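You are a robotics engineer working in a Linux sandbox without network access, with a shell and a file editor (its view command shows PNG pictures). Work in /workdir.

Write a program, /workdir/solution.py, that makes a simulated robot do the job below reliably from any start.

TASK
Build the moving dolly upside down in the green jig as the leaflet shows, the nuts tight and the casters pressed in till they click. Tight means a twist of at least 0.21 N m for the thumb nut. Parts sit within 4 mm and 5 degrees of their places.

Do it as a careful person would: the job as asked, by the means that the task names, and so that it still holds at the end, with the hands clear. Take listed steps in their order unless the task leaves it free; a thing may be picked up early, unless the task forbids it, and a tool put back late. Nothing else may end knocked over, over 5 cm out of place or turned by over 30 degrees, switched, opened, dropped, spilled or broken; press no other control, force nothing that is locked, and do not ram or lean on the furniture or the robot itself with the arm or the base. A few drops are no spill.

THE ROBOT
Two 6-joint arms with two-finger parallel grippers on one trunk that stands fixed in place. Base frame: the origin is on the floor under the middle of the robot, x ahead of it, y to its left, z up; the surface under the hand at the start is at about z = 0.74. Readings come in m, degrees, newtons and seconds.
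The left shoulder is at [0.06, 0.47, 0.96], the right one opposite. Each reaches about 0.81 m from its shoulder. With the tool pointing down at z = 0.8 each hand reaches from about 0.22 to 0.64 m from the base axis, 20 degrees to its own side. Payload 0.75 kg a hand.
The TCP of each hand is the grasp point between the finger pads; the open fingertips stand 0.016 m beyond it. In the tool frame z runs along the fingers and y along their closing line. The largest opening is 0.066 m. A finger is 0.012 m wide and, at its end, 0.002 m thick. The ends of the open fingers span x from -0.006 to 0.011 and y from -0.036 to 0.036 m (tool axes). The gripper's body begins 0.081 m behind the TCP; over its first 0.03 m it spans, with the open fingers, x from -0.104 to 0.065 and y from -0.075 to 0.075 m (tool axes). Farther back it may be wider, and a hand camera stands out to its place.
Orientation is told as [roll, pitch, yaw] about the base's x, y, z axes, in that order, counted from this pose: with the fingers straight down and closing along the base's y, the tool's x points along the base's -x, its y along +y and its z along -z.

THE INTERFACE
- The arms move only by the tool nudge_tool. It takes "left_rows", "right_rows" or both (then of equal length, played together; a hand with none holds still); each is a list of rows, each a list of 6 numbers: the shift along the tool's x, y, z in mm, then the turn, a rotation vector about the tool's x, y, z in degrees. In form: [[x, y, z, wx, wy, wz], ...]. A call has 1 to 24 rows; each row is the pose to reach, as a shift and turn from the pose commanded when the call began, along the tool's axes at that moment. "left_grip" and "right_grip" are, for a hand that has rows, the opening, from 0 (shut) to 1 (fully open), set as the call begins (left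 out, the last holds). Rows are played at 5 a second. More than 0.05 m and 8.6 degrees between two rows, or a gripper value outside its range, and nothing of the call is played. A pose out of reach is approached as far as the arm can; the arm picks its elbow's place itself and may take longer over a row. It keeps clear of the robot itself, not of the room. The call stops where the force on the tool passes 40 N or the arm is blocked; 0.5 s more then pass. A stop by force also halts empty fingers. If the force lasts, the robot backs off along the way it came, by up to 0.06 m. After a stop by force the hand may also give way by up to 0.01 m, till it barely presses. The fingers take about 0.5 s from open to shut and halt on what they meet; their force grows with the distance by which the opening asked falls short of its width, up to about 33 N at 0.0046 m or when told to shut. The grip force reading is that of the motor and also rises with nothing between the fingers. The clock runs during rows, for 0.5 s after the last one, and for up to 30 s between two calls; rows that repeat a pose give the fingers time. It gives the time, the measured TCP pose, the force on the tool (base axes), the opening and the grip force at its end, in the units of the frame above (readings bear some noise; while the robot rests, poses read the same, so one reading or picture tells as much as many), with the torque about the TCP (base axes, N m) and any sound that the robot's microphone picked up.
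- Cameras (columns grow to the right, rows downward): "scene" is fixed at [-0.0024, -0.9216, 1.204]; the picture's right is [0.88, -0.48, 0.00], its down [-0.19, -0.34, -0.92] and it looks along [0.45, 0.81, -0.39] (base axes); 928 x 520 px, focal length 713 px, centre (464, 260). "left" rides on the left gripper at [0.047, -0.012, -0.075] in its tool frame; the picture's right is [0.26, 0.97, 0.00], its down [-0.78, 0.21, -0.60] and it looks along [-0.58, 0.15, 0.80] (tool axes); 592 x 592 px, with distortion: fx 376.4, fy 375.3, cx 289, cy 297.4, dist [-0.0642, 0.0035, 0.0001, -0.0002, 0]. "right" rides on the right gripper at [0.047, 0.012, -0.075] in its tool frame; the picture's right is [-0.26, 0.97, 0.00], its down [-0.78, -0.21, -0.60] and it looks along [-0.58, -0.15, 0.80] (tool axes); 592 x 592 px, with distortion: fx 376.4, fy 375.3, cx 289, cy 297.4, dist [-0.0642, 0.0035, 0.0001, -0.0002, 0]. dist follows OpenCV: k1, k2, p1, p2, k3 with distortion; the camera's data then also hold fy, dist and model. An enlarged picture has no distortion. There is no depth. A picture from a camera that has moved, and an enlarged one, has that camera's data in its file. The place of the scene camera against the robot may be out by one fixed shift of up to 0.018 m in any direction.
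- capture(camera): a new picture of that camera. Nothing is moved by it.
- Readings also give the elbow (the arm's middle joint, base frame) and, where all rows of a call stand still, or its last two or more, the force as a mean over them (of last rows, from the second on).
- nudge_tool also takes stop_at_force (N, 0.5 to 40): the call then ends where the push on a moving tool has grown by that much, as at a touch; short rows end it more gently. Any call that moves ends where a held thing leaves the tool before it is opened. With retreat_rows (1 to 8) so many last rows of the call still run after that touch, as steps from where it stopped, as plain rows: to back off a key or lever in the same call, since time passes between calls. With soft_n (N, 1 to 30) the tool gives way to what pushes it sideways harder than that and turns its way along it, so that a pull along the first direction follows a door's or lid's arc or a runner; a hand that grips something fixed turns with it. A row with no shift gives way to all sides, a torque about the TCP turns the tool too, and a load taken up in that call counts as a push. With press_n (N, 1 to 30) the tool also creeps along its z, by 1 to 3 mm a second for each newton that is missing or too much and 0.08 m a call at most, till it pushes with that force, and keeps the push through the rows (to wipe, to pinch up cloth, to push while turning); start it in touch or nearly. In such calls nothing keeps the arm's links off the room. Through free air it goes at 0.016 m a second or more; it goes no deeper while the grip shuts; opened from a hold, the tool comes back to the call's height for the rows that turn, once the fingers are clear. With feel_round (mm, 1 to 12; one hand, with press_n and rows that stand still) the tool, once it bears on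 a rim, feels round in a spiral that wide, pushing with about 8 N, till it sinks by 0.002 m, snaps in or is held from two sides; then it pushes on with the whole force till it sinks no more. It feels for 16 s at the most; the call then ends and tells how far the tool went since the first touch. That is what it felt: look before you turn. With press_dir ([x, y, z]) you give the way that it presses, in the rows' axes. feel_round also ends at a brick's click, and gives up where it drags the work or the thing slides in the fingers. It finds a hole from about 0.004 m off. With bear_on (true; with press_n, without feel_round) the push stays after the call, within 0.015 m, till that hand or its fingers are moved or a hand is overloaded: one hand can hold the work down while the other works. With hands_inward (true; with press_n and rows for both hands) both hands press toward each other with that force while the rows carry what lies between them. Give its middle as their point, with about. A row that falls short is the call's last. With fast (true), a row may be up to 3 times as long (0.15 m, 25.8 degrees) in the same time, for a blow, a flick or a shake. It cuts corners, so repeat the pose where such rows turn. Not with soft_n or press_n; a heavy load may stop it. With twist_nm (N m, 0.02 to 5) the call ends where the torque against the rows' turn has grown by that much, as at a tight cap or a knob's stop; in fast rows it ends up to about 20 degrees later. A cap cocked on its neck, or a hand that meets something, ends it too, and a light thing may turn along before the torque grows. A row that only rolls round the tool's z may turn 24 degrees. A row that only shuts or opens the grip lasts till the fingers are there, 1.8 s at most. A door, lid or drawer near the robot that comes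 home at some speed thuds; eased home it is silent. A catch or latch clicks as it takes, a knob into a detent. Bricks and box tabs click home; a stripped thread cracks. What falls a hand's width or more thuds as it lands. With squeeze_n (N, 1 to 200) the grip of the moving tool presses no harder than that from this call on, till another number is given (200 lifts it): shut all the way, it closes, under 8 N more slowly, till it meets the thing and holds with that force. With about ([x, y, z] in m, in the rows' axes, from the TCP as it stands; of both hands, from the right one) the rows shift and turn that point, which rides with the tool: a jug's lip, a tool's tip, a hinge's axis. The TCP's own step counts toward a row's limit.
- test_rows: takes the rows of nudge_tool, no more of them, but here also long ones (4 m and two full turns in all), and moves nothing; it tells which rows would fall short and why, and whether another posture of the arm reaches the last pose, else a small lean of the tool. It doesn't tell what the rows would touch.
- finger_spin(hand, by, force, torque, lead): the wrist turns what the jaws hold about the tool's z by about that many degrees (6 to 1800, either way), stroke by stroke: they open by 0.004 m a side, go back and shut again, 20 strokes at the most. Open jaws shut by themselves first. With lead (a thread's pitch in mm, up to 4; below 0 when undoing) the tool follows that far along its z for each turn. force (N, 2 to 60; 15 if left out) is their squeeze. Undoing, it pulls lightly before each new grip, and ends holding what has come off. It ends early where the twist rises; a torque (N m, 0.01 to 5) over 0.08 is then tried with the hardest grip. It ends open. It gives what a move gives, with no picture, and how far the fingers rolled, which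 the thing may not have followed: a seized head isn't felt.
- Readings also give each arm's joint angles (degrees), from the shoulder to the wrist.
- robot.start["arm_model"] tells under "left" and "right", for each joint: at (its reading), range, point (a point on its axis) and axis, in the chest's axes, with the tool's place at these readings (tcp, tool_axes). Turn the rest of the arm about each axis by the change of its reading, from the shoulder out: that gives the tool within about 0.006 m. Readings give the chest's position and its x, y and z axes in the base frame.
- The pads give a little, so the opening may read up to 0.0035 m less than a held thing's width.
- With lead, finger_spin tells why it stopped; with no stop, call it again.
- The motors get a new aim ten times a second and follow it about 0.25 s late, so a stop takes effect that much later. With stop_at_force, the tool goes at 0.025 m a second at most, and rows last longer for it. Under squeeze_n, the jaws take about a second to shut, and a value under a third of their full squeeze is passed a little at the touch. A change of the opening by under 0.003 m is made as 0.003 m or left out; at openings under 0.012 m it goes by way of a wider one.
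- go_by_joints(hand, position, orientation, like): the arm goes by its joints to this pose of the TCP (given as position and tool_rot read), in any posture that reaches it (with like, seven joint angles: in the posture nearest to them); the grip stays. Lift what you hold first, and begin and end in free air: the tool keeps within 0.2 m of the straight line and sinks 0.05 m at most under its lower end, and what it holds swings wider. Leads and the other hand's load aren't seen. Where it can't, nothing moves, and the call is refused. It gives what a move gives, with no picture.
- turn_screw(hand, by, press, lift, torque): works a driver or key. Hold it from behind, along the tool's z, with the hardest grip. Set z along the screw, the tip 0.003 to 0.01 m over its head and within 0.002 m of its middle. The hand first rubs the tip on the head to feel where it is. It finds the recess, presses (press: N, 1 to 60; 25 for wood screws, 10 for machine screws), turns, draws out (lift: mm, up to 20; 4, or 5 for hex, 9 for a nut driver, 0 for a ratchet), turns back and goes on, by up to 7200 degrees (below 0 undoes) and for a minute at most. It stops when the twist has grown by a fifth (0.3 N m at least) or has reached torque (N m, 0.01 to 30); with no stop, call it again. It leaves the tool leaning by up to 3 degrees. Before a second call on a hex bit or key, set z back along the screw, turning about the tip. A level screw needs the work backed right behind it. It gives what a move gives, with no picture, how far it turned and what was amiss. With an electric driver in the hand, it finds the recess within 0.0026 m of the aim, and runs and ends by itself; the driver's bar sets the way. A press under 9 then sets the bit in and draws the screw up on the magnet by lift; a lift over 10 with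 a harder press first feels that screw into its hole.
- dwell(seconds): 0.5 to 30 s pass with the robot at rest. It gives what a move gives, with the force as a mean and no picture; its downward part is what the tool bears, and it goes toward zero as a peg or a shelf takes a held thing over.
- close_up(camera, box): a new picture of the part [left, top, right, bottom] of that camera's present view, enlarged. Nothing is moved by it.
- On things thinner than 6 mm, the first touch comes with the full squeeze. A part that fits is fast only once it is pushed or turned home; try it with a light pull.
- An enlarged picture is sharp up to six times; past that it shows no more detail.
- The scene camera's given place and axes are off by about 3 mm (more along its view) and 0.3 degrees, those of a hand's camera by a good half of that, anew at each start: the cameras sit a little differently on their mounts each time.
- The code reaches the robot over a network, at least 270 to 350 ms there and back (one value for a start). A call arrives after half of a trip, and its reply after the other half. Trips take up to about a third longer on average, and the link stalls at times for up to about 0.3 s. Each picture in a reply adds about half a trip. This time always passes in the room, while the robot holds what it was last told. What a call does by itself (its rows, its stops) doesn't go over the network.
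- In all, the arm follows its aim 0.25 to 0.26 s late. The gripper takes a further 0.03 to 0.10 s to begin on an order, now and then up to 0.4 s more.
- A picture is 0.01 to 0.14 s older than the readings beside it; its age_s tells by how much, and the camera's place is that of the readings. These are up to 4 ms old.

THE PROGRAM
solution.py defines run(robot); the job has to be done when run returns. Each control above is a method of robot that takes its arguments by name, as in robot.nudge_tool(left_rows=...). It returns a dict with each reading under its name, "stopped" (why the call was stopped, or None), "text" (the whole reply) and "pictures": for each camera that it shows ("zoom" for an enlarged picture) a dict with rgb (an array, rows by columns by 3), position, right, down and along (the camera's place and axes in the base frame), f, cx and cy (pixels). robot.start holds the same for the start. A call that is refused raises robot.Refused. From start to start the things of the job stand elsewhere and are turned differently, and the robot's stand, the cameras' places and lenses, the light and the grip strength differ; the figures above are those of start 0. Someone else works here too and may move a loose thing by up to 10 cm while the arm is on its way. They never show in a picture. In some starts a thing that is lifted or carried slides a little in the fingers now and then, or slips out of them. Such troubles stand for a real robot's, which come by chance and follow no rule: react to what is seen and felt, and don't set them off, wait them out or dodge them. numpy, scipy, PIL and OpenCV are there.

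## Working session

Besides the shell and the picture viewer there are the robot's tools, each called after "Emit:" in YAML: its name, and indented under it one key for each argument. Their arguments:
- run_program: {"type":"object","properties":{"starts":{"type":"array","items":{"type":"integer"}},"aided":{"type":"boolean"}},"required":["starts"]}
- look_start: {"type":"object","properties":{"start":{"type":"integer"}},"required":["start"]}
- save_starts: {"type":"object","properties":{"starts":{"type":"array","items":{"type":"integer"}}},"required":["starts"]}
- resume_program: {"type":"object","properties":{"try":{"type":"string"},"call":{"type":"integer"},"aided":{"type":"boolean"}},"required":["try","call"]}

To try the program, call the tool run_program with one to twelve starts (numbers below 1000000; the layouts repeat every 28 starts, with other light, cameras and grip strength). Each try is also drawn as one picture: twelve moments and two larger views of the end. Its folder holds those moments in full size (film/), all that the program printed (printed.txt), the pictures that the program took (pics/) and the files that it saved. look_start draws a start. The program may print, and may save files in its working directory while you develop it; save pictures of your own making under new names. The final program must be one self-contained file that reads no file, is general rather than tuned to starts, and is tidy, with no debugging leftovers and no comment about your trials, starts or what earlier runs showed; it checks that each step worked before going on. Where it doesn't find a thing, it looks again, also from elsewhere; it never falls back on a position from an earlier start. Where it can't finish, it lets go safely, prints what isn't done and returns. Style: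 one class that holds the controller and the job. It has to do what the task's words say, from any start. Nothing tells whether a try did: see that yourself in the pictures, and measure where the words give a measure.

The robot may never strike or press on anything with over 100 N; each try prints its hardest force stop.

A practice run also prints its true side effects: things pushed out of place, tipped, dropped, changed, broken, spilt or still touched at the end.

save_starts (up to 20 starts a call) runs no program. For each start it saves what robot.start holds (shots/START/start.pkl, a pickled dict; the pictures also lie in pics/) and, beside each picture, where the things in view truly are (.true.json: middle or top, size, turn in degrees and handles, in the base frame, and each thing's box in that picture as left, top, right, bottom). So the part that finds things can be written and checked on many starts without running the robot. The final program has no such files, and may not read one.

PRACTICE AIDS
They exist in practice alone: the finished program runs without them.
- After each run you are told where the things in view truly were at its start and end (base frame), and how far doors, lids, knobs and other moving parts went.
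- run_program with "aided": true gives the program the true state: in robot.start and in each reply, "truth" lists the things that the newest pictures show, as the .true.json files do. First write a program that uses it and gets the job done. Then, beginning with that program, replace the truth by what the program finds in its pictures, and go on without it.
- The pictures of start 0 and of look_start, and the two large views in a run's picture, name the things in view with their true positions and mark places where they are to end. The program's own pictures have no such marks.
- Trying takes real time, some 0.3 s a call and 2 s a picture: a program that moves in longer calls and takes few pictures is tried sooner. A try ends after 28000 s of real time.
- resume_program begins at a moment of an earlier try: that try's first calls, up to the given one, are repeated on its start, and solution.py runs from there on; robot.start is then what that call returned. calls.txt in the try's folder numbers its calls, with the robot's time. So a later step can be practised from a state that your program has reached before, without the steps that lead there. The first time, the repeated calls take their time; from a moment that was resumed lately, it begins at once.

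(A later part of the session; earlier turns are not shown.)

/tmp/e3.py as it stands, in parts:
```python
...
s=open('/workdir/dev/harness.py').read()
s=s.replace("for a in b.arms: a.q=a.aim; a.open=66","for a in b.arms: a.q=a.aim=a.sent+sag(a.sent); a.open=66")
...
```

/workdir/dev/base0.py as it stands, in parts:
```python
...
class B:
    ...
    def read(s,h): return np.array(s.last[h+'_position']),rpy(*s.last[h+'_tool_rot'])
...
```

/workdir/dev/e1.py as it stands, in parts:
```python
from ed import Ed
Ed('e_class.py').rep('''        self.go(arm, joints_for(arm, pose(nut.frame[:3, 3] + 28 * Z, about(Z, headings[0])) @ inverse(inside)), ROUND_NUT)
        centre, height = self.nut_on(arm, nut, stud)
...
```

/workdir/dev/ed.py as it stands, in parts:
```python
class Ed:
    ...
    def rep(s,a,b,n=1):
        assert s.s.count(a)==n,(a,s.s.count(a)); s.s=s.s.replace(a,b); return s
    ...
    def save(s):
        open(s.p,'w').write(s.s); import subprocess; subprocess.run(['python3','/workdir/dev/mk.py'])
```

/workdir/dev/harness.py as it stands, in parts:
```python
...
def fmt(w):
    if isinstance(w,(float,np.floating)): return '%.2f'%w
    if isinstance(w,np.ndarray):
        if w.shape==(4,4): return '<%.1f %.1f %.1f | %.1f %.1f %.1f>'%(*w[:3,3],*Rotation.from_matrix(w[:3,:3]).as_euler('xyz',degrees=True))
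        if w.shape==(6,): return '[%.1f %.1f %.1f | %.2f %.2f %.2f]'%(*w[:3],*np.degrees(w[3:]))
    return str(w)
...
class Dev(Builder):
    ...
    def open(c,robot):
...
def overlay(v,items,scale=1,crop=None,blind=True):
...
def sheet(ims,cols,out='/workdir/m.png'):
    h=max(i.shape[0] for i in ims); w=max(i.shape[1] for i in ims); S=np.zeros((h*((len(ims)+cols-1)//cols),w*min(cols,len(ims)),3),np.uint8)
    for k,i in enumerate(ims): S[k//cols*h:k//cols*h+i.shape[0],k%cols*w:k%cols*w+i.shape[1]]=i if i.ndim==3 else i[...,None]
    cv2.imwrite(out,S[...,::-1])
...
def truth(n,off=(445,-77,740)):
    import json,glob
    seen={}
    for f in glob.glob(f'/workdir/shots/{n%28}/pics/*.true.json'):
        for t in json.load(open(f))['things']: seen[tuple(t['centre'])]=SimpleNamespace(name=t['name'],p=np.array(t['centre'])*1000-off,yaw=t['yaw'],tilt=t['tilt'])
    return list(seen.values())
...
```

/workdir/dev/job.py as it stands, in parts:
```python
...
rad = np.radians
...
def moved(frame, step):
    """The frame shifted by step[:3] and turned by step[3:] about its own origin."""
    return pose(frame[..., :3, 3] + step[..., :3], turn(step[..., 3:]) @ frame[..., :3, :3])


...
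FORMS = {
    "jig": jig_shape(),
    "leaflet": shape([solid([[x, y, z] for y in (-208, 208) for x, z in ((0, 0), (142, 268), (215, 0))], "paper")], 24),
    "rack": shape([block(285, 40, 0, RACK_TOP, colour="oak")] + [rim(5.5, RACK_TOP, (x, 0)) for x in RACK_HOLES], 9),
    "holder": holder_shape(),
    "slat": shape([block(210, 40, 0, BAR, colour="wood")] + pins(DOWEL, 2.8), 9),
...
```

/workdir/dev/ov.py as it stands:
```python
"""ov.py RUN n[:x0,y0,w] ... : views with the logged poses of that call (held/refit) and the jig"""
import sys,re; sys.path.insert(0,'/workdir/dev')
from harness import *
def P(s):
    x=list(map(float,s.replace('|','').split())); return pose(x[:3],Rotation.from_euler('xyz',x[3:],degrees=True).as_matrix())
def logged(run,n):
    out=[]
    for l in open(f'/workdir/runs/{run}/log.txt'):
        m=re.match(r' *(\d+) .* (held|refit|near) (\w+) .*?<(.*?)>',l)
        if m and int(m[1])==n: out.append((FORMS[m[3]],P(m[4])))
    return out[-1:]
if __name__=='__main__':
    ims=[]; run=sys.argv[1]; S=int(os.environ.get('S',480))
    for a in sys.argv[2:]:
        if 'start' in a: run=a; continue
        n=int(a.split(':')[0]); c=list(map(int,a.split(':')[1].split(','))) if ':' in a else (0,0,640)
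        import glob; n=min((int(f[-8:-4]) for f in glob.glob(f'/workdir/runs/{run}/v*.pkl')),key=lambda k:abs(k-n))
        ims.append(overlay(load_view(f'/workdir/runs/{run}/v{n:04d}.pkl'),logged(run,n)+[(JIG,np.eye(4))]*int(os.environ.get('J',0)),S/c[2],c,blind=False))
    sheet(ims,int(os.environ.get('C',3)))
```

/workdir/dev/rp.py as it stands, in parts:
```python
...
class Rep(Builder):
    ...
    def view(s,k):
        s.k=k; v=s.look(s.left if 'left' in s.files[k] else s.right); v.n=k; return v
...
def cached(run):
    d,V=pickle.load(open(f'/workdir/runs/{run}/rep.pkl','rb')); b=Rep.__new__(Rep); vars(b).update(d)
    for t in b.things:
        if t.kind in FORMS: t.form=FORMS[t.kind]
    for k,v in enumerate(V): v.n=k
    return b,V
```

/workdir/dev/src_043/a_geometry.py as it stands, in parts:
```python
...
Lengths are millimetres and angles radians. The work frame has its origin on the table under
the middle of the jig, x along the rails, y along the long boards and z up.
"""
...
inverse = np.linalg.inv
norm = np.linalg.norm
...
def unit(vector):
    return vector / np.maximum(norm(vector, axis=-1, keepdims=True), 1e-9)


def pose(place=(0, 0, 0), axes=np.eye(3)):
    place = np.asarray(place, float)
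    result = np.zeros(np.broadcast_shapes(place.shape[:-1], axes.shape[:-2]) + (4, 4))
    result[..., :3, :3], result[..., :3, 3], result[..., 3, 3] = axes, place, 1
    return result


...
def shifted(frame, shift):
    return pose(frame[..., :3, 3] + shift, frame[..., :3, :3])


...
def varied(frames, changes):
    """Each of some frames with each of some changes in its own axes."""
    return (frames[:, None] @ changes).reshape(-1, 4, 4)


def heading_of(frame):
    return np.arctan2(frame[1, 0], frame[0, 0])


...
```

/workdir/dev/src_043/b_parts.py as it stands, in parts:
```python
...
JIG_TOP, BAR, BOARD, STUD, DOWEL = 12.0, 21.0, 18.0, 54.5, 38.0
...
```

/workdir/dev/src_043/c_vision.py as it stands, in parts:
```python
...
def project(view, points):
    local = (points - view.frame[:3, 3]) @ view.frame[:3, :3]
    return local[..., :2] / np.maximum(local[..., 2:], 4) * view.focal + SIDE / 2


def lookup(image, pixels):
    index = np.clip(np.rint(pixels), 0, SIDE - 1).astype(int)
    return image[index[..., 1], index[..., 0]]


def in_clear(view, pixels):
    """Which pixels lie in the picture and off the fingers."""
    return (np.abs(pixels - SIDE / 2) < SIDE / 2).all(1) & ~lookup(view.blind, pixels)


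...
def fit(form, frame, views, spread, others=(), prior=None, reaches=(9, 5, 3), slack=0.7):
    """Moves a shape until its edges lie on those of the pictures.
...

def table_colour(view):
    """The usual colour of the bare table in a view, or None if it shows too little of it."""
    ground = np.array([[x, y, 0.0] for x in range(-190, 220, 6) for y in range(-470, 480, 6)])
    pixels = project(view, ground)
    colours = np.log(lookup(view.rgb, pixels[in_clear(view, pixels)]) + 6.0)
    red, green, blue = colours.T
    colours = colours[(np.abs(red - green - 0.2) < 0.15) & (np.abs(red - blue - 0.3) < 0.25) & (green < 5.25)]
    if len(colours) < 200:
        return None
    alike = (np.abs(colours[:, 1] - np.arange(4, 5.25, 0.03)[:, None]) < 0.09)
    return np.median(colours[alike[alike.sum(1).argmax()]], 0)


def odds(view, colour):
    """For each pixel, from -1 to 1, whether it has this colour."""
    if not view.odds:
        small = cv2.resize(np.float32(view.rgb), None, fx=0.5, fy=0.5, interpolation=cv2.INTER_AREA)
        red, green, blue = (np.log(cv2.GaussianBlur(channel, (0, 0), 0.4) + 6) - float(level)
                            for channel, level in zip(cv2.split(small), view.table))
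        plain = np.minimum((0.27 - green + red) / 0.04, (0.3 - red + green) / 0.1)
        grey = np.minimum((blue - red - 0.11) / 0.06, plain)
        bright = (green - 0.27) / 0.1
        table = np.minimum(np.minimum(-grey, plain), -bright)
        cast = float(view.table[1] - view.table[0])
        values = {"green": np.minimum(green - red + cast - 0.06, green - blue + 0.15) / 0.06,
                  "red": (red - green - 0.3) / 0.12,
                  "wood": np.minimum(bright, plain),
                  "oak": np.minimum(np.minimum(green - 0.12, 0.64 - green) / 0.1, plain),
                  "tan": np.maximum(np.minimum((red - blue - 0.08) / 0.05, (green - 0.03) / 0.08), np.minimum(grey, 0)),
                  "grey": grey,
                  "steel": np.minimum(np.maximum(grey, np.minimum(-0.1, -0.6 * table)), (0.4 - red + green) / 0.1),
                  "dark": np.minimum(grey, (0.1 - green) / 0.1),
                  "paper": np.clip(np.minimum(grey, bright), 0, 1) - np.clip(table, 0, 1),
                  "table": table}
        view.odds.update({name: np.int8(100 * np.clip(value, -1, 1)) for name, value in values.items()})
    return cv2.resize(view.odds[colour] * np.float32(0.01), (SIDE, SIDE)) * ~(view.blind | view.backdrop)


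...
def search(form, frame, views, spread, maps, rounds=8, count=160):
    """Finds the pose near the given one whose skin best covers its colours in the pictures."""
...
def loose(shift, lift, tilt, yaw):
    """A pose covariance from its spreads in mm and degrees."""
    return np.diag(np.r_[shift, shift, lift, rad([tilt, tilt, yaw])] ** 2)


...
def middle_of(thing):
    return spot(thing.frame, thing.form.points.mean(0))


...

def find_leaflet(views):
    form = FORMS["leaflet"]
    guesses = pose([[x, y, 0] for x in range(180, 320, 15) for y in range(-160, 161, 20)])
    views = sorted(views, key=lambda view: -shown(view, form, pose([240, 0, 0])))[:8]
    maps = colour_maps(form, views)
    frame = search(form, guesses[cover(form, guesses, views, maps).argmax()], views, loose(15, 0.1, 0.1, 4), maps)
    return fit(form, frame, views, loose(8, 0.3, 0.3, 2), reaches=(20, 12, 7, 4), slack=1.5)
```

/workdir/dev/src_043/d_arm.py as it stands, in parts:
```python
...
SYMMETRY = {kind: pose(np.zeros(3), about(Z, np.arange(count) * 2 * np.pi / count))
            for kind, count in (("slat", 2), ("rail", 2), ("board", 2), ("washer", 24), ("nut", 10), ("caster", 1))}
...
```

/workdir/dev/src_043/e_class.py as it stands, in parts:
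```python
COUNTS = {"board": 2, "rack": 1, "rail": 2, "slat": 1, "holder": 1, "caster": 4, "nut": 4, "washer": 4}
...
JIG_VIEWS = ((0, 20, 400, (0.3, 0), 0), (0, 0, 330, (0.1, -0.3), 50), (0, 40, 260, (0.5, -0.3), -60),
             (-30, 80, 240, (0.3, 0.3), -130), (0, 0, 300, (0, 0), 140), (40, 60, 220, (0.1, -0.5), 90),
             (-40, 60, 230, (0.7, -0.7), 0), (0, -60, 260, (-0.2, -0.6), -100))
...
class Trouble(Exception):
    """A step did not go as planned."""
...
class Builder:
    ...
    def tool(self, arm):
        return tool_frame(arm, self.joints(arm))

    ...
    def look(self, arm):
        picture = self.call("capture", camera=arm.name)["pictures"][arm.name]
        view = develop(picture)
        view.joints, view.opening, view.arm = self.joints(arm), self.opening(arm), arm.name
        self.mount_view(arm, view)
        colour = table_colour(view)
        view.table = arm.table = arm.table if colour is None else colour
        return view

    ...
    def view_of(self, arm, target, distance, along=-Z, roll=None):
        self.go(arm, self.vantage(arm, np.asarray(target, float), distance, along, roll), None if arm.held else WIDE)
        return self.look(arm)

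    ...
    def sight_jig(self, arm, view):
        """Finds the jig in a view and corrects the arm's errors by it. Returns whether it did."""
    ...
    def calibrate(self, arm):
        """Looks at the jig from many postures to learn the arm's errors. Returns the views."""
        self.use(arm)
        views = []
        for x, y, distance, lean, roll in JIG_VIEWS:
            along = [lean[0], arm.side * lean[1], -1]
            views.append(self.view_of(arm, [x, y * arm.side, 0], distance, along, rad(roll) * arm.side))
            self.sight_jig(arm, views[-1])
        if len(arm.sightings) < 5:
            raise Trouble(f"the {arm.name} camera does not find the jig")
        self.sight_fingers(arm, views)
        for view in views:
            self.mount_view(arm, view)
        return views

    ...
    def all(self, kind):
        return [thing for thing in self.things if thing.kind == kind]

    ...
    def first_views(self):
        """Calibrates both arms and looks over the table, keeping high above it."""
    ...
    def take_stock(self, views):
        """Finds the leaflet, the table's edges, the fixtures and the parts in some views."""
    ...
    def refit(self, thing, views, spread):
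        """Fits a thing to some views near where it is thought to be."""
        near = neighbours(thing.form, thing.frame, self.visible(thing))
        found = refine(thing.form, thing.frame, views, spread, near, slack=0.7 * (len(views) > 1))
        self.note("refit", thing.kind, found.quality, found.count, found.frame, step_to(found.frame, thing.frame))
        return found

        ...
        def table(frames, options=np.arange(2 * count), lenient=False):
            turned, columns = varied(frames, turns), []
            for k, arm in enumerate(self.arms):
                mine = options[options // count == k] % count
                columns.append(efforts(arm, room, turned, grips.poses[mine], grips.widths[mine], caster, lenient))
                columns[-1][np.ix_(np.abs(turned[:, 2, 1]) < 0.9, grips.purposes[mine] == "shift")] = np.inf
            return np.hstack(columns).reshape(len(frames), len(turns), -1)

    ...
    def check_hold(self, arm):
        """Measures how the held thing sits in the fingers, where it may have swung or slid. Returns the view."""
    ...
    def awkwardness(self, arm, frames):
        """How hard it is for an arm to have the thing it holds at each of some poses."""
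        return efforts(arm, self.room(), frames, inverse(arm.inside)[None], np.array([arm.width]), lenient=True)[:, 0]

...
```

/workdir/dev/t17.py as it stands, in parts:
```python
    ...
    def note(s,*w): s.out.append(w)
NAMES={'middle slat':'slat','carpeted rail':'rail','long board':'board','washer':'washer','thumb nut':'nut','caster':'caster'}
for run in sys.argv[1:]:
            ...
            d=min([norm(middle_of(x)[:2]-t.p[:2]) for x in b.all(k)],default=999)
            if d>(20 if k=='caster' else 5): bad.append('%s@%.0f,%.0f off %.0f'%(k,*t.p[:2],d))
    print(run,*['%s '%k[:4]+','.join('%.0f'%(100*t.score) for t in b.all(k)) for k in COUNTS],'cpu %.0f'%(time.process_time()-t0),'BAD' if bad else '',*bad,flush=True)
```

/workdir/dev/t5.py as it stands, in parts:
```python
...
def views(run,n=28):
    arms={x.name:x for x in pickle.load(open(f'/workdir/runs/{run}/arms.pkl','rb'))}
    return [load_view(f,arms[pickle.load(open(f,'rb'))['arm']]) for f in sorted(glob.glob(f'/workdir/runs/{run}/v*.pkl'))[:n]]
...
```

View /workdir/m.png

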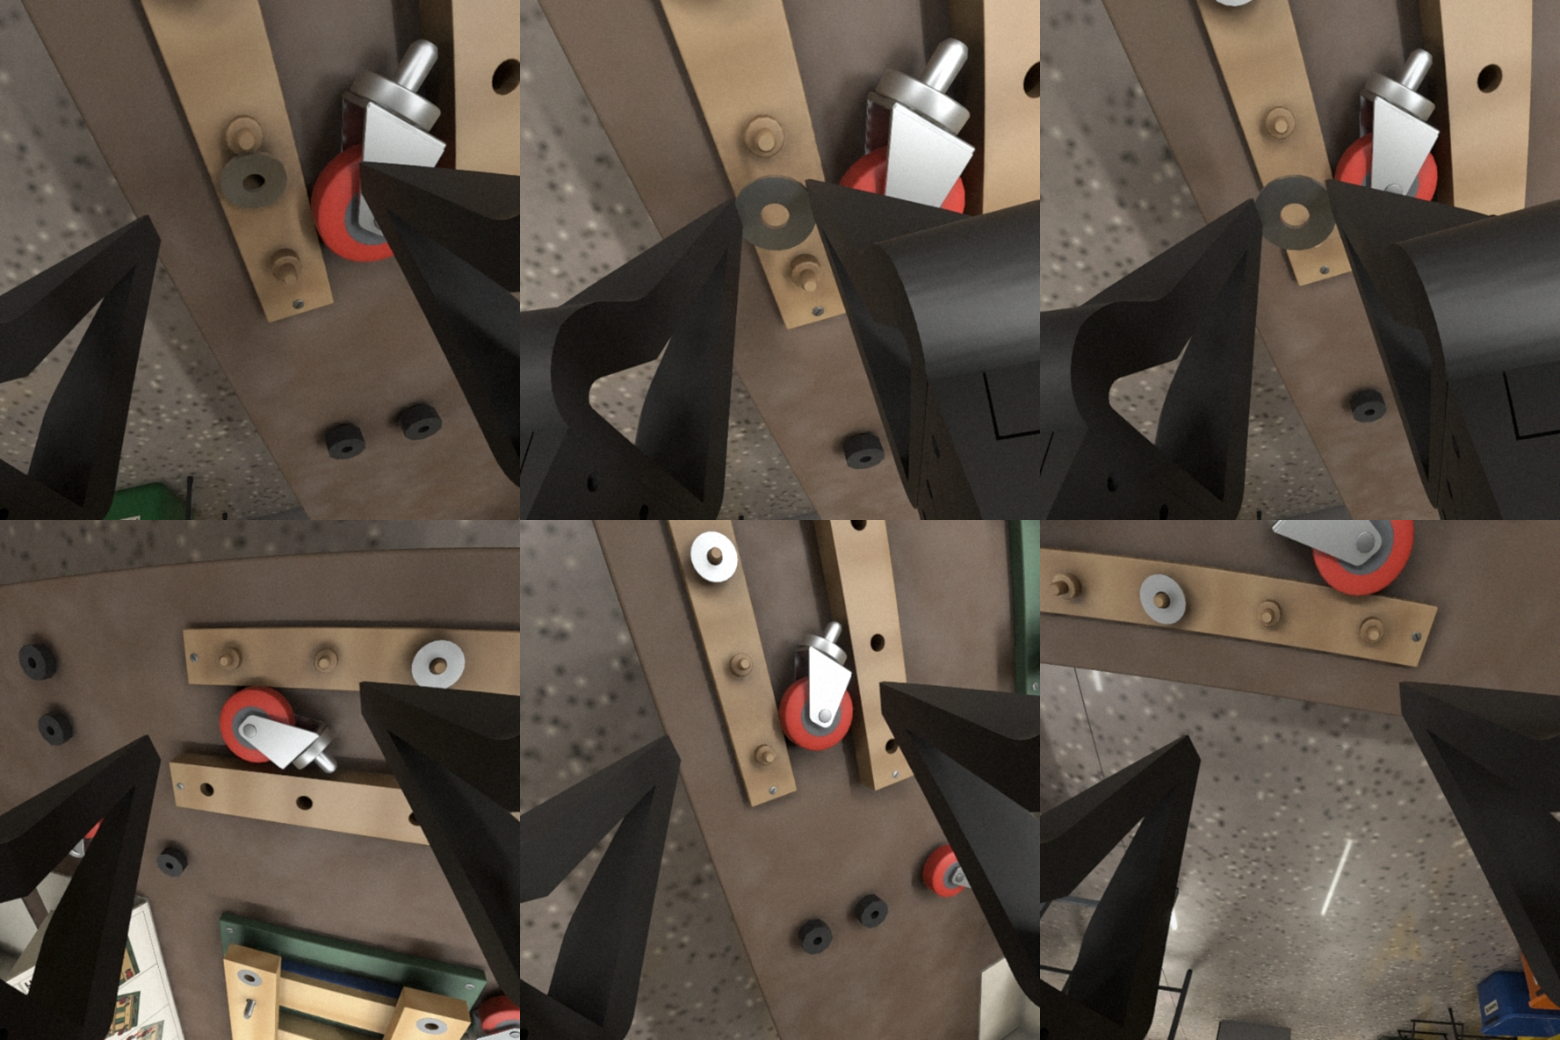

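```bash
cd /workdir; cat /tmp/r71.txt; cat > /tmp/a.py <<'E'
import sys; sys.path.insert(0,'/workdir/dev')
from rp import *
b,V=cached('045_start71')
w=min(b.all('washer'),key=lambda t:norm(t.frame[:2,3]-[53,-416])); print(fmt(w.frame))
arm=b.right
v=b.view(96); f=b.refit(w,[v],loose(2,.5,.7,2)); w.frame=f.frame
ims=[overlay(v,[(w.form,w.frame)],3,(*(project(v,w.frame[:3,3])-80),160))]
print('tool hover',fmt(b.tool(arm)), fmt(inverse(b.tool(arm))@w.frame))
b.opening=lambda a:25.0
for k in (97,98):
    v=b.view(k); tool=b.tool(arm); print('tool',fmt(tool))
    if k==97:
        start=shifted(w.frame,30*Z); inside=inverse(tool)@start
        up=unit(Z-tool[2,1]*tool[:3,1]); arm.inside=inverse(tool)@shifted(w.frame,30*up); arm.held=w; arm.width=26
    print('inside before',fmt(arm.inside)); b.k=k; v=b.check_hold(arm); print('inside after',fmt(arm.inside))
    ims.append(overlay(v,[(w.form,w.frame)],3,(*(project(v,w.frame[:3,3])-80),160)))
    for x,y in ((78,100),(-78,100),(78,-100),(-78,-100)):
        fr=varied(pose([[x,y,59.]]),SYMMETRY['washer']); print(x,y,b.awkwardness(arm,fr).min())
sheet(ims,3)
E
python3 /tmp/a.py
```

```text
leaflet <225.5 60.5 0.4 | -0.1 0.8 -0.8> 0.73
board <-9.3 254.0 -0.3 | 0.3 0.0 2.2> 0.81
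board <27.9 329.5 -0.6 | 0.3 0.1 -0.2> 0.69
rack <5.1 -320.5 0.0 | -0.2 -0.0 0.0> 0.71
rail <-34.3 -234.2 -0.5 | -0.2 0.1 -0.0> 0.67
rail <-62.0 443.1 -0.6 | -0.0 -0.2 160.4> 0.62
slat <166.8 -68.0 -1.2 | -0.5 -0.1 91.0> 0.73
holder <4.7 -415.7 0.0 | -0.1 -0.0 0.0> 0.57
caster <-138.4 -76.6 16.3 | 92.6 -0.0 -46.8> 0.68
caster <37.6 -357.9 16.6 | 93.2 -0.4 48.5> 0.68
caster <278.7 -228.4 15.7 | 93.3 -0.6 -43.4> 0.68
nut <267.9 -355.4 7.1 | 0.2 0.2 0.1> 0.72
nut <169.6 -225.9 6.9 | 0.3 0.3 -15.6> 0.72
nut <265.8 -413.2 7.2 | 0.0 -0.2 -0.8> 0.71
nut <-143.7 -407.4 7.1 | -0.0 -0.1 0.8> 0.70
washer <95.4 -415.6 16.9 | 0.3 1.0 0.0> 0.80
washer <-24.7 -415.5 16.9 | -0.0 1.3 0.0> 0.78
washer <-84.7 -415.5 16.8 | 0.2 0.1 -0.0> 0.75
seek washer 0.70 <52.8 -417.6 12.5 | 9.6 17.6 6.7>
washer <52.8 -417.6 12.5 | 9.6 17.6 6.7> 0.70
seek caster 0.56 <-125.9 -347.1 19.5 | 4.0 -2.2 36.6>
caster <-125.9 -347.1 19.5 | 4.0 -2.2 36.6> 0.56
30 337
<52.8 -417.6 12.5 | 9.6 17.6 6.7>
refit washer 0.60 190 <53.0 -417.3 12.6 | 9.2 17.5 7.2> [0.2 0.3 0.1 | -0.34 -0.18 0.65]
tool hover <53.9 -421.3 58.1 | 173.8 -3.9 177.6> <-1.9 -1.0 45.6 | -177.8 -14.6 172.1>
tool <55.0 -420.6 53.0 | 174.2 -4.2 178.3>
inside before <1.4 -0.8 10.6 | -177.4 -14.1 172.7>
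held washer 25.00 0.63 203 <54.1 -419.1 38.1 | 8.9 3.8 6.0> [1.2 1.1 -4.4 | 1.32 -13.65 -1.19]
inside after <-0.1 -0.1 15.0 | -177.4 -0.4 172.4>
78 100 inf
-78 100 inf
78 -100 inf
-78 -100 0.0
tool <54.2 -420.8 93.8 | 174.1 -4.5 178.7>
inside before <-0.1 -0.1 15.0 | -177.4 -0.4 172.4>
held washer 25.00 0.61 205 <53.7 -419.3 77.9 | 9.1 2.4 6.3> [0.4 0.0 -1.1 | 0.23 -1.62 0.03]
inside after <-0.6 -0.2 16.0 | -177.3 1.2 172.2>
78 100 inf
-78 100 inf
78 -100 8.893061529690202
-78 -100 0.0
```

View /workdir/m.png

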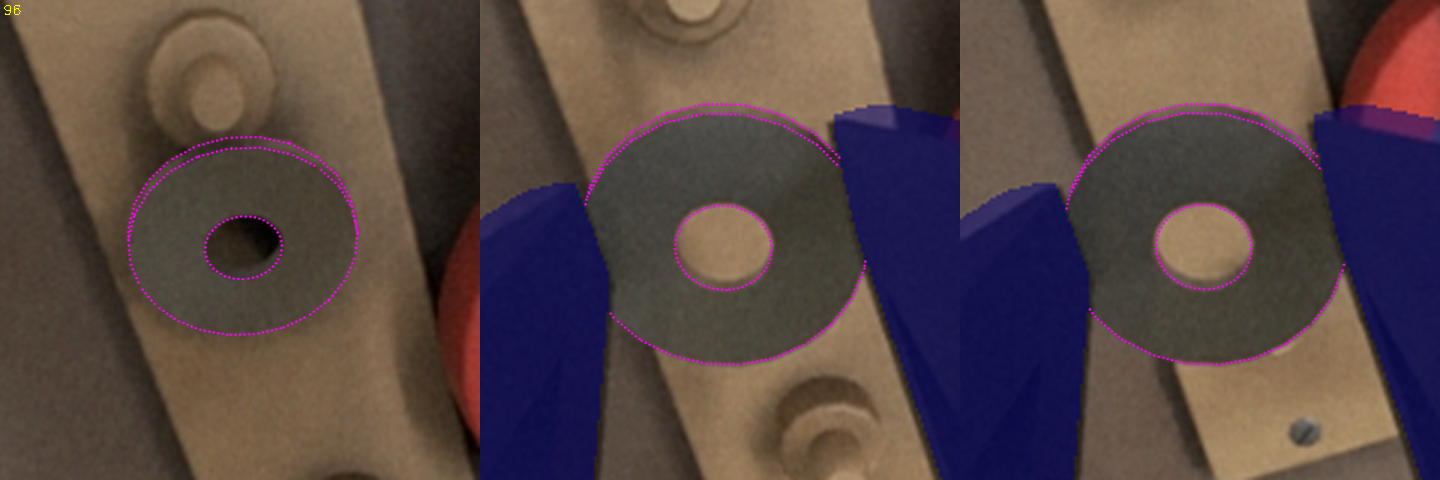

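```bash
cd /workdir; ls runs/041_start62; python3 - <<'E'
import glob,re,numpy as np
from scipy.spatial.transform import Rotation as R
num=lambda s:[float(x) for x in re.findall(r'-?\d+\.?\d*',s)]
for d in sorted(glob.glob('runs/03[5-9]_*')+glob.glob('runs/04[01]_*')):
    fs=glob.glob(d+'/log*.txt') or [d+'/printed.txt']
    L=open(fs[0]).read().split('\n')
    for i,l in enumerate(L):
        if 'fetch washer' in l:
            ref=next((x for x in L[i:i+8] if 'refit washer' in x),None); held=next((x for x in L[i:i+16] if 'held washer' in x),None)
            if not ref or not held: continue
            g=num(re.search(r'<(.*?)>',l).group(1)); f=num(re.search(r'<(.*?)>',ref).group(1))
            Rf=R.from_euler('xyz',f[3:],degrees=True).as_matrix(); Rg=R.from_euler('xyz',g[3:],degrees=True).as_matrix(); T=Rf@Rg
            tilt=np.degrees(np.arccos(abs(Rf[2,2])))
            if tilt>8: print(d[5:],'z%.0f tilt %.0f roll %.1f lean %.0f'%(f[2],tilt,np.degrees(np.arcsin(T[2,1])),np.degrees(np.arcsin(T[2,0]))),held[held.index('['):])
E
```

```text
arms.pkl
calls.pkl
calls.txt
film
film.png
log.txt
moves.pkl
pics
printed.txt
solution.py
v0005.pkl
v0007.pkl
v0009.pkl
v0011.pkl
v0014.pkl
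v0016.pkl
v0018.pkl
v0020.pkl
v0022.pkl
v0024.pkl
v0026.pkl
v0028.pkl
v0030.pkl
v0032.pkl
v0034.pkl
v0036.pkl
v0038.pkl
v0041.pkl
v0043.pkl
v0045.pkl
v0047.pkl
v0050.pkl
v0052.pkl
v0054.pkl
v0056.pkl
v0058.pkl
v0060.pkl
v0062.pkl
v0064.pkl
v0066.pkl
v0069.pkl
v0075.pkl
v0082.pkl
v0084.pkl
v0086.pkl
v0088.pkl
v0094.pkl
v0097.pkl
v0101.pkl
v0105.pkl
v0107.pkl
v0113.pkl
v0116.pkl
v0120.pkl
v0122.pkl
v0125.pkl
v0128.pkl
v0134.pkl
v0136.pkl
v0141.pkl
v0144.pkl
v0150.pkl
v0152.pkl
v0156.pkl
v0160.pkl
v0162.pkl
v0165.pkl
v0169.pkl
v0175.pkl
v0178.pkl
v0182.pkl
v0184.pkl
v0187.pkl
v0189.pkl
v0191.pkl
v0195.pkl
v0197.pkl
v0200.pkl
v0206.pkl
v0208.pkl
v0213.pkl
v0217.pkl
v0219.pkl
v0221.pkl
v0223.pkl
v0229.pkl
v0232.pkl
v0236.pkl
v0238.pkl
v0241.pkl
v0244.pkl
v0246.pkl
v0249.pkl
v0251.pkl
v0255.pkl
v0261.pkl
v0265.pkl
v0269.pkl
v0271.pkl
v0274.pkl
v0276.pkl
v0278.pkl
v0281.pkl
v0283.pkl
v0285.pkl
v0291.pkl
v0293.pkl
v0297.pkl
v0299.pkl
v0302.pkl
v0304.pkl
v0310.pkl
v0313.pkl
v0317.pkl
v0319.pkl
v0322.pkl
v0324.pkl
v0330.pkl
v0333.pkl
v0337.pkl
v0339.pkl
v0341.pkl
v0344.pkl
v0346.pkl
v0352.pkl
v0354.pkl
v0358.pkl
v0360.pkl
v0363.pkl
v0365.pkl
v0371.pkl
v0373.pkl
v0377.pkl
v0382.pkl
v0387.pkl
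v0390.pkl
v0393.pkl
v0396.pkl
v0399.pkl
v0402.pkl
v0405.pkl
v0408.pkl
v0411.pkl
v0414.pkl
v0417.pkl
v0420.pkl
v0423.pkl
v0426.pkl
v0429.pkl
v0432.pkl
v0435.pkl
v0438.pkl
v0441.pkl
v0444.pkl
v0447.pkl
v0450.pkl
v0453.pkl
v0456.pkl
v0459.pkl
v0462.pkl
v0465.pkl
v0469.pkl
v0476.pkl
v0479.pkl
v0485.pkl
v0487.pkl
v0491.pkl
v0496.pkl
v0501.pkl
v0504.pkl
v0507.pkl
v0510.pkl
v0513.pkl
v0516.pkl
v0520.pkl
v0526.pkl
v0529.pkl
v0533.pkl
v0535.pkl
v0537.pkl
v0539.pkl
v0545.pkl
v0547.pkl
v0551.pkl
v0556.pkl
v0561.pkl
v0564.pkl
v0567.pkl
v0570.pkl
v0573.pkl
v0576.pkl
v0580.pkl
v0588.pkl
v0590.pkl
v0596.pkl
v0598.pkl
v0602.pkl
v0606.pkl
v0611.pkl
v0614.pkl
v0617.pkl
v0620.pkl
v0623.pkl
v0626.pkl
v0630.pkl
v0636.pkl
v0640.pkl
v0642.pkl
v0645.pkl
v0647.pkl
v0650.pkl
v0656.pkl
v0659.pkl
v0664.pkl
v0667.pkl
v0673.pkl
v0676.pkl
v0680.pkl
v0684.pkl
v0687.pkl
v0693.pkl
v0696.pkl
v0700.pkl
v0702.pkl
v0710.pkl
v0713.pkl
v0719.pkl
v0722.pkl
v0726.pkl
v0728.pkl
v0736.pkl
v0738.pkl
v0744.pkl
v0746.pkl
v0751.pkl
v0753.pkl
v0759.pkl
v0762.pkl
v0766.pkl
v0770.pkl
v0772.pkl
v0778.pkl
v0786.pkl
v0788.pkl
v0790.pkl
v0792.pkl
v0794.pkl
v0796.pkl
v0799.pkl
v0805.pkl
v0808.pkl
v0812.pkl
v0816.pkl
v0818.pkl
v0824.pkl
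v0827.pkl
v0831.pkl
v0833.pkl
v0841.pkl
v0843.pkl
v0849.pkl
v0851.pkl
v0856.pkl
v0859.pkl
v0865.pkl
v0867.pkl
v0871.pkl
v0875.pkl
v0877.pkl
v0883.pkl
v0886.pkl
v0890.pkl
v0892.pkl
v0899.pkl
v0902.pkl
v0904.pkl
v0907.pkl
v0909.pkl
035_start29 z14 tilt 22 roll -2.5 lean 22 [0.1 -1.9 0.8 | -4.52 -0.90 -2.21]
035_start31 z13 tilt 19 roll 2.4 lean 19 [0.1 -2.8 0.6 | -3.29 0.21 1.99]
035_start35 z14 tilt 22 roll -0.9 lean 22 [-0.0 0.3 -0.2 | -1.84 -1.23 0.42]
035_start36 z14 tilt 20 roll -1.5 lean -10 [-1.1 -0.9 0.4 | -1.54 1.52 0.13]
035_start36 z14 tilt 21 roll -0.0 lean 16 [0.6 -0.1 0.2 | 1.03 -0.16 0.82]
035_start38 z13 tilt 40 roll -2.7 lean 10 [0.0 0.5 -0.1 | 1.28 -0.61 -0.88]
035_start38 z14 tilt 22 roll -1.1 lean -8 [0.0 0.5 -0.1 | 1.28 -0.61 -0.88]
035_start42 z13 tilt 21 roll -0.2 lean 11 [0.2 -0.6 0.9 | -2.56 0.39 -1.20]
035_start42 z18 tilt 64 roll 14.7 lean 41 [-0.6 -1.5 0.9 | -0.46 0.26 -1.29]
035_start43 z12 tilt 19 roll 5.8 lean 13 [1.3 -5.2 0.2 | -4.42 -0.73 0.98]
035_start47 z13 tilt 22 roll -0.7 lean 12 [0.4 -0.9 1.1 | -1.37 0.06 -1.27]
039_start26 z12 tilt 18 roll 6.7 lean 17 [-0.0 -0.6 -0.2 | 0.70 0.07 -0.73]
039_start26 z13 tilt 20 roll 1.6 lean 20 [0.7 -0.4 0.0 | -0.14 -2.28 -0.17]
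039_start28 z13 tilt 21 roll 1.7 lean 16 [0.8 -0.4 0.2 | -1.30 -0.45 1.01]
039_start33 z13 tilt 18 roll -3.3 lean 18 [-2.0 -2.2 1.1 | -3.55 1.78 -0.37]
039_start33 z14 tilt 21 roll 0.6 lean 21 [0.3 0.2 0.3 | -0.73 -0.88 -0.39]
039_start37 z13 tilt 19 roll 0.3 lean 14 [0.7 0.4 0.0 | 0.09 -0.33 -0.05]
039_start41 z12 tilt 19 roll 0.4 lean 14 [1.1 0.2 0.4 | -0.30 -0.30 -0.85]
039_start45 z13 tilt 21 roll -2.3 lean 16 [0.5 -0.3 0.3 | 0.98 -2.37 -0.06]
039_start46 z14 tilt 20 roll -0.6 lean 10 [0.5 2.5 0.9 | 0.26 -0.20 -0.01]
041_start54 z12 tilt 19 roll 8.5 lean 17 [0.1 -0.5 -0.0 | -0.37 1.03 -0.27]
041_start54 z14 tilt 27 roll 4.3 lean 27 [0.2 0.5 -0.6 | -1.66 -4.85 -0.21]
041_start55 z13 tilt 19 roll 0.4 lean 19 [0.3 -1.0 1.0 | -2.76 -0.28 0.72]
041_start62 z13 tilt 21 roll -3.8 lean 20 [0.2 -2.6 1.9 | -3.37 -0.76 -0.53]
041_start69 z12 tilt 18 roll 0.8 lean 13 [0.7 0.3 0.1 | 1.66 0.02 -0.05]
041_start73 z13 tilt 22 roll -1.7 lean 17 [2.0 -0.2 0.6 | -0.03 -2.47 -0.64]
```

```bash
cd /workdir; cat > /tmp/a.py <<'E'
import sys; sys.path.insert(0,'/workdir/dev')
from t5 import *
import glob
g=np.array([[x,y,JIG_TOP] for x in range(-80,81,8) for y in range(-120,121,8)],float)
rows=[]
for d in sorted(glob.glob('runs/0[1-4]*/arms.pkl')):
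    run=d.split('/')[1]
    if any(r[0]==run.split('start')[1] for r in rows): continue
    try: V=views(run,21)
    except Exception as e: continue
    if len(V)<21: continue
    for name,vs in (('R',V[:8]),('L',V[17:21])):
        J=[];T=[]
        for v in vs:
            p=project(v,g); c=np.log(lookup(v.rgb,p[in_clear(v,p)])+6.); J.append(np.median(c,0)); T.append(v.table)
        J=np.array(J);T=np.array(T)
        rows.append((run.split('start')[1],name,np.median(J[:,1]-J[:,0]),np.median(J[:,1]-J[:,2]),np.median(T[:,0]-T[:,1]),np.median(T[:,1]-T[:,2]),np.ptp(T[:,0]-T[:,1]),np.ptp(J[:,1]-J[:,0]),np.median(J[:,1]-T[:,1]),np.median(T[:,1])))
A=np.array([r[2:] for r in rows]); A=np.c_[A,A[:,0]+A[:,2],A[:,1]-A[:,3]]
print(len(A))
for n,c in zip('jigG-R jigG-B tabR-G tabG-B ptpT ptpJ Jg-Tg Tg relG-R relG-B'.split(),A.T): print(n,np.percentile(c,[0,5,25,50,75,95,100]).round(2))
for r in sorted(rows,key=lambda r:r[2])[:6]+sorted(rows,key=lambda r:r[2])[-4:]+sorted(rows,key=lambda r:-r[6])[:4]: print(r[0],r[1],np.round(r[2:],2))
E
time python3 /tmp/a.py; grep -n "def views" -A14 dev/t5.py dev/harness.py | head -40
```

```text
120
jigG-R [nan nan nan nan nan nan nan]
jigG-B [nan nan nan nan nan nan nan]
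tabR-G [0.08 0.12 0.15 0.17 0.19 0.23 0.25]
tabG-B [0.03 0.1  0.13 0.15 0.17 0.21 0.23]
ptpT [0.   0.01 0.01 0.02 0.02 0.03 0.05]
ptpJ [nan nan nan nan nan nan nan]
Jg-Tg [nan nan nan nan nan nan nan]
Tg [4.26 4.51 4.63 4.69 4.75 4.87 4.95]
relG-R [nan nan nan nan nan nan nan]
relG-B [nan nan nan nan nan nan nan]
47 R [0.11 0.17 0.23 0.14 0.02 0.03 0.28 4.66]
0 R [0.17 0.15 0.16 0.14 0.03 0.02 0.29 4.9 ]
0 L [ nan  nan 0.16 0.15 0.03  nan  nan 4.87]
8 R [0.11 0.17 0.21 0.16 0.03 0.02 0.29 4.75]
29 R [0.11 0.22 0.23 0.19 0.03 0.03 0.32 4.64]
3 R [0.12 0.18 0.21 0.16 0.02 0.04 0.37 4.81]
21 R [0.27 0.19 0.09 0.16 0.02 0.03 0.34 4.48]
62 R [0.27 0.14 0.09 0.11 0.02 0.04 0.36 4.64]
11 L [0.29 0.05 0.08 0.03 0.02 0.04 0.24 4.75]
51 L [0.34 0.12 0.09 0.22 0.01 0.02 0.72 4.26]
58 R [0.19 0.16 0.16 0.15 0.05 0.06 0.29 4.89]
68 R [0.19 0.13 0.18 0.11 0.04 0.03 0.38 4.63]
43 R [0.17 0.17 0.15 0.16 0.04 0.03 0.27 4.88]
17 L [0.21 0.19 0.12 0.17 0.04 0.02 0.18 4.88]
dev/t5.py:5:def views(run,n=28):
dev/t5.py-6-    arms={x.name:x for x in pickle.load(open(f'/workdir/runs/{run}/arms.pkl','rb'))}
dev/t5.py-7-    return [load_view(f,arms[pickle.load(open(f,'rb'))['arm']]) for f in sorted(glob.glob(f'/workdir/runs/{run}/v*.pkl'))[:n]]
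dev/t5.py-8-def surveyed(run):
dev/t5.py-9-    out=[]
dev/t5.py-10-    for l in open(f'runs/{run}/log.txt'):
dev/t5.py-11-        m=re.match(r' *\d+ +[\d.]+ c\d+ (board|rack|rail|slat|holder|caster|nut|washer) <(.*?)> ([\d.]+)',l)
dev/t5.py-12-        if m: out.append(SimpleNamespace(kind=m[1],form=FORMS[m[1]],frame=P(m[2]),score=float(m[3])))
dev/t5.py-13-    return out
dev/t5.py-14-if __name__=='__main__':
dev/t5.py-15-  for run in sorted(glob.glob('runs/03[24]_*')):
dev/t5.py-16-    run=run[5:]
dev/t5.py-17-    if not os.path.exists(f'runs/{run}/arms.pkl'): continue
dev/t5.py-18-    V=views(run); T=surveyed(run); out=[]
dev/t5.py-19-    if run.endswith('24'):
numpy/_core/fromnumeric.py:3860: RuntimeWarning: Mean of empty slice.
  return _methods._mean(a, axis=axis, dtype=dtype,
numpy/_core/_methods.py:136: RuntimeWarning: invalid value encountered in divide
  ret = um.true_divide(

real	0m53.994s
user	0m41.276s
sys	0m2.707s
```

```bash
cd /workdir/dev; cat > /tmp/e.py <<'E'
from ed import Ed
Ed('c_vision.py').rep('''def table_colour(view):
    """The usual colour of the bare table in a view, or None if it shows too little of it."""
''','''def table_colour(view, usual):
    """The colour of the bare table in a view, which is much as usual; just that if it shows too little of it."""
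''').rep('''    red, green, blue = colours.T
    colours = colours[(np.abs(red - green - 0.2) < 0.15) & (np.abs(red - blue - 0.3) < 0.25) & (green < 5.25)]
    if len(colours) < 200:
        return None
''','''    red, green, blue = (colours - usual).T
    colours = colours[(np.abs(red - green - 0.03) < 0.15) & (np.abs(red - blue) < 0.25) & (colours[:, 1] < 5.25)]
    if len(colours) < 200:
        return usual
''').rep('''        cast = float(view.table[1] - view.table[0])
''','').rep('green - red + cast - 0.06','green - red - 0.24').rep('''def find_leaflet(views):
    form = FORMS["leaflet"]
''','''def find_leaflet(views):
    """The pose of the leaflet; pale wood at its foot can pass for paper, so its edges are tried farther back too."""
    form = FORMS["leaflet"]
''').rep('''    return fit(form, frame, views, loose(8, 0.3, 0.3, 2), reaches=(20, 12, 7, 4), slack=1.5)
''','''    fits = [fit(form, moved(frame, np.array([back, 0, 0, 0, 0, rad(yaw)])), views, loose(8, 0.3, 0.3, 2),
                reaches=(20, 12, 7, 4), slack=1.5) for back in (0, 20, 40) for yaw in (0, -6, 6, -12, 12)]
    return max(fits, key=lambda found: found.quality)
''').save()
Ed('e_class.py').rep('''        colour = table_colour(view)
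        view.table = arm.table = arm.table if colour is None else colour
''','''        view.table = arm.table = table_colour(view, arm.table)
''').rep('''        for x, y, distance, lean, roll in JIG_VIEWS:
            along = [lean[0], arm.side * lean[1], -1]
            views.append(self.view_of(arm, [x, y * arm.side, 0], distance, along, rad(roll) * arm.side))
            self.sight_jig(arm, views[-1])
        if len(arm.sightings) < 5:
            raise Trouble(f"the {arm.name} camera does not find the jig")
''','''        while len(arm.sightings) < 5:
            if len(views) > len(JIG_VIEWS):
                raise Trouble(f"the {arm.name} camera does not find the jig")
            for x, y, distance, lean, roll in JIG_VIEWS:
                along = [lean[0], arm.side * lean[1], -1]
                views.append(self.view_of(arm, [x, y * arm.side, 0], distance, along, rad(roll) * arm.side))
                self.sight_jig(arm, views[-1])
''').save()
E
PYTHONPATH=. python3 /tmp/e.py; cd ..; python3 dev/mk.py; grep -n "table_colour" dev/*.py | grep -v "job.py\|clean_\|sol_full" | head; cat > /tmp/a.py <<'E'
import sys; sys.path.insert(0,'/workdir/dev')
from rp import *
class R2(Rep):
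    def note(s,*w): print(*map(fmt,w))
b=R2('045_start74')
V=b.calibrate(b.right)
for v in V: print(np.exp(v.table).round())
b,V=cached('045_start79')
for v in V: v.backdrop=False
t=time.time(); f=find_leaflet(V); print(fmt(f.frame),f.quality,time.time()-t)
E
python3 /tmp/a.py
```

```text
dev/harness.py:65:    v.table=d.get('table',table_colour(v))
jig 0.66 495 [-1.8 -105.8 14.0 | 1.02 -0.38 1.89] [2.9 -98.6 7.9 | -2.40 -1.87 -1.11]
jig 0.63 375 [3.3 -1.5 1.5 | 0.22 -0.34 -0.09] [2.6 1.7 0.3 | 0.00 0.11 -0.14]
jig 0.65 536 [0.0 0.0 0.0 | 0.00 0.00 0.00] [-2.6 4.6 -1.0 | 0.07 0.27 0.17]
jig 0.67 499 [0.0 0.0 0.0 | 0.00 0.00 0.00] [1.1 0.6 0.8 | -0.05 0.15 -0.07]
jig 0.66 387 [0.0 0.0 0.0 | 0.00 0.00 0.00] [-0.3 0.8 -0.1 | -0.13 0.07 -0.03]
jig 0.66 429 [0.0 0.0 0.0 | 0.00 0.00 0.00] [0.5 -0.6 0.5 | 0.07 0.22 -0.03]
jig 0.63 553 [0.0 0.0 0.0 | 0.00 0.00 0.00] [-0.6 -1.2 0.4 | 0.07 0.16 0.07]
jig 0.63 465 [0.0 0.0 0.0 | 0.00 0.00 0.00] [0.5 0.3 0.5 | -0.02 -0.02 0.32]
fingers 0.74 <4.1 -0.8 -1.8 | 0.0 0.1 -0.1>
[144. 110.  87.]
[137.  99.  77.]
[134.  97.  74.]
[148. 109.  84.]
[161. 119.  93.]
[147. 107.  83.]
[138. 100.  76.]
[152. 111.  86.]
<254.6 -3.8 0.2 | 0.1 0.8 -0.2> 0.7135277591565793 2.393584728240967
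```

Emit:
save_starts:
  starts: [75,76,77,78,82,83,84,86,89]

```text
shots/75: start.pkl, pics/000_scene.true.json, pics/000_right.true.json, pics/000_left.true.json
shots/76: start.pkl, pics/000_scene.true.json, pics/000_right.true.json, pics/000_left.true.json
shots/77: start.pkl, pics/000_scene.true.json, pics/000_right.true.json, pics/000_left.true.json
shots/78: start.pkl, pics/000_scene.true.json, pics/000_right.true.json, pics/000_left.true.json
shots/82: start.pkl, pics/000_scene.true.json, pics/000_right.true.json, pics/000_left.true.json
shots/83: start.pkl, pics/000_scene.true.json, pics/000_right.true.json, pics/000_left.true.json
shots/84: start.pkl, pics/000_scene.true.json, pics/000_right.true.json, pics/000_left.true.json
shots/86: start.pkl, pics/000_scene.true.json, pics/000_right.true.json, pics/000_left.true.json
shots/89: start.pkl, pics/000_scene.true.json, pics/000_right.true.json, pics/000_left.true.json
```

```bash
cd /workdir; sed -i "s/table_colour(v))/table_colour(v,np.log([135,115,100])))/" dev/harness.py; cat > dev/t18.py <<'E'
"""offline survey under extra cast / exposure: t18.py seed RUN..."""
import sys; sys.path.insert(0,'/workdir/dev')
from t5 import *
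import rp
NAMES={'middle slat':'slat','carpeted rail':'rail','long board':'board','washer':'washer','thumb nut':'nut','caster':'caster'}
class Cast(rp.Rep):
    def load(s,k):
        arm,p=super().load(k); g,blur=s.gains[arm.name]
        im=np.float32(p['rgb']); white=np.clip((im.min(2,keepdims=True)-235)/20,0,1)
        im=im*(g*(1-white)+np.maximum(g,1)*white)
        if blur>0.3: im=cv2.GaussianBlur(im,(0,0),blur)
        p['rgb']=np.uint8(np.clip(im,0,255)); return arm,p
def make(seed,run):
    n=int(run.split('start')[1]); r=np.random.default_rng([seed,n])
    b=Cast(run); b.out=[]; b.note=lambda *w:b.out.append(w)
    b.gains={a:(np.exp(np.r_[r.uniform(-.1,.1),0,r.uniform(-.1,.1)]+r.uniform(-.25,.25))**(seed>0),r.uniform(0,.8)*(seed>0)) for a in('left','right')}
    return b,n
if __name__=='__main__':
  for run in sys.argv[2:]:
    t0=time.process_time(); b,n=make(int(sys.argv[1]),run)
    try:
        V=b.first_views(); b.take_stock(V)
    except Exception as e: print(sys.argv[1],run,'EXC',repr(e),b.gains,flush=True); continue
    T=truth(n); bad=[]
    for t in T:
        k=NAMES.get(t.name)
        if k:
            d=min([norm(middle_of(x)[:2]-t.p[:2]) for x in b.all(k)],default=999)
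            if d>(20 if k=='caster' else 5): bad.append('%s@%.0f,%.0f off %.0f'%(k,*t.p[:2],d))
    L=next(w for w in b.out if w[0]=='leaflet'); jq=[w[1] for w in b.out if w[0]=='jig']
    tab=lambda a:'%.2f/%.2f/%.1f'%(a.table[0]-a.table[1],a.table[1]-a.table[2],a.table[1])
    print(sys.argv[1],run[4:],tab(b.right),tab(b.left),'jig%.0f'%(100*min(jq)),'L%.0f,%.0f,%.0f q%.0f'%(*L[1][:2,3],np.degrees(heading_of(L[1])),100*L[2]),*['%s'%k[:2]+','.join('%.0f'%(100*t.score) for t in b.all(k)) for k in COUNTS],'BAD' if bad else '',*bad,flush=True)
E
ls -d runs/042_* | tr '\n' ' '; ls shots | sort -n | tr '\n' ' '
```

```text
runs/042_start53 runs/042_start56 runs/042_start57 runs/042_start59 runs/042_start60 runs/042_start61 runs/042_start63 runs/042_start64 runs/042_start65 runs/042_start66 runs/042_start67 runs/042_start70 0 1 2 3 4 5 6 7 8 9 10 11 12 13 53 56 57 59 60 61 63 64 65 66 67 70 71 74 75 76 77 78 79 82 83 84 86 89 
```

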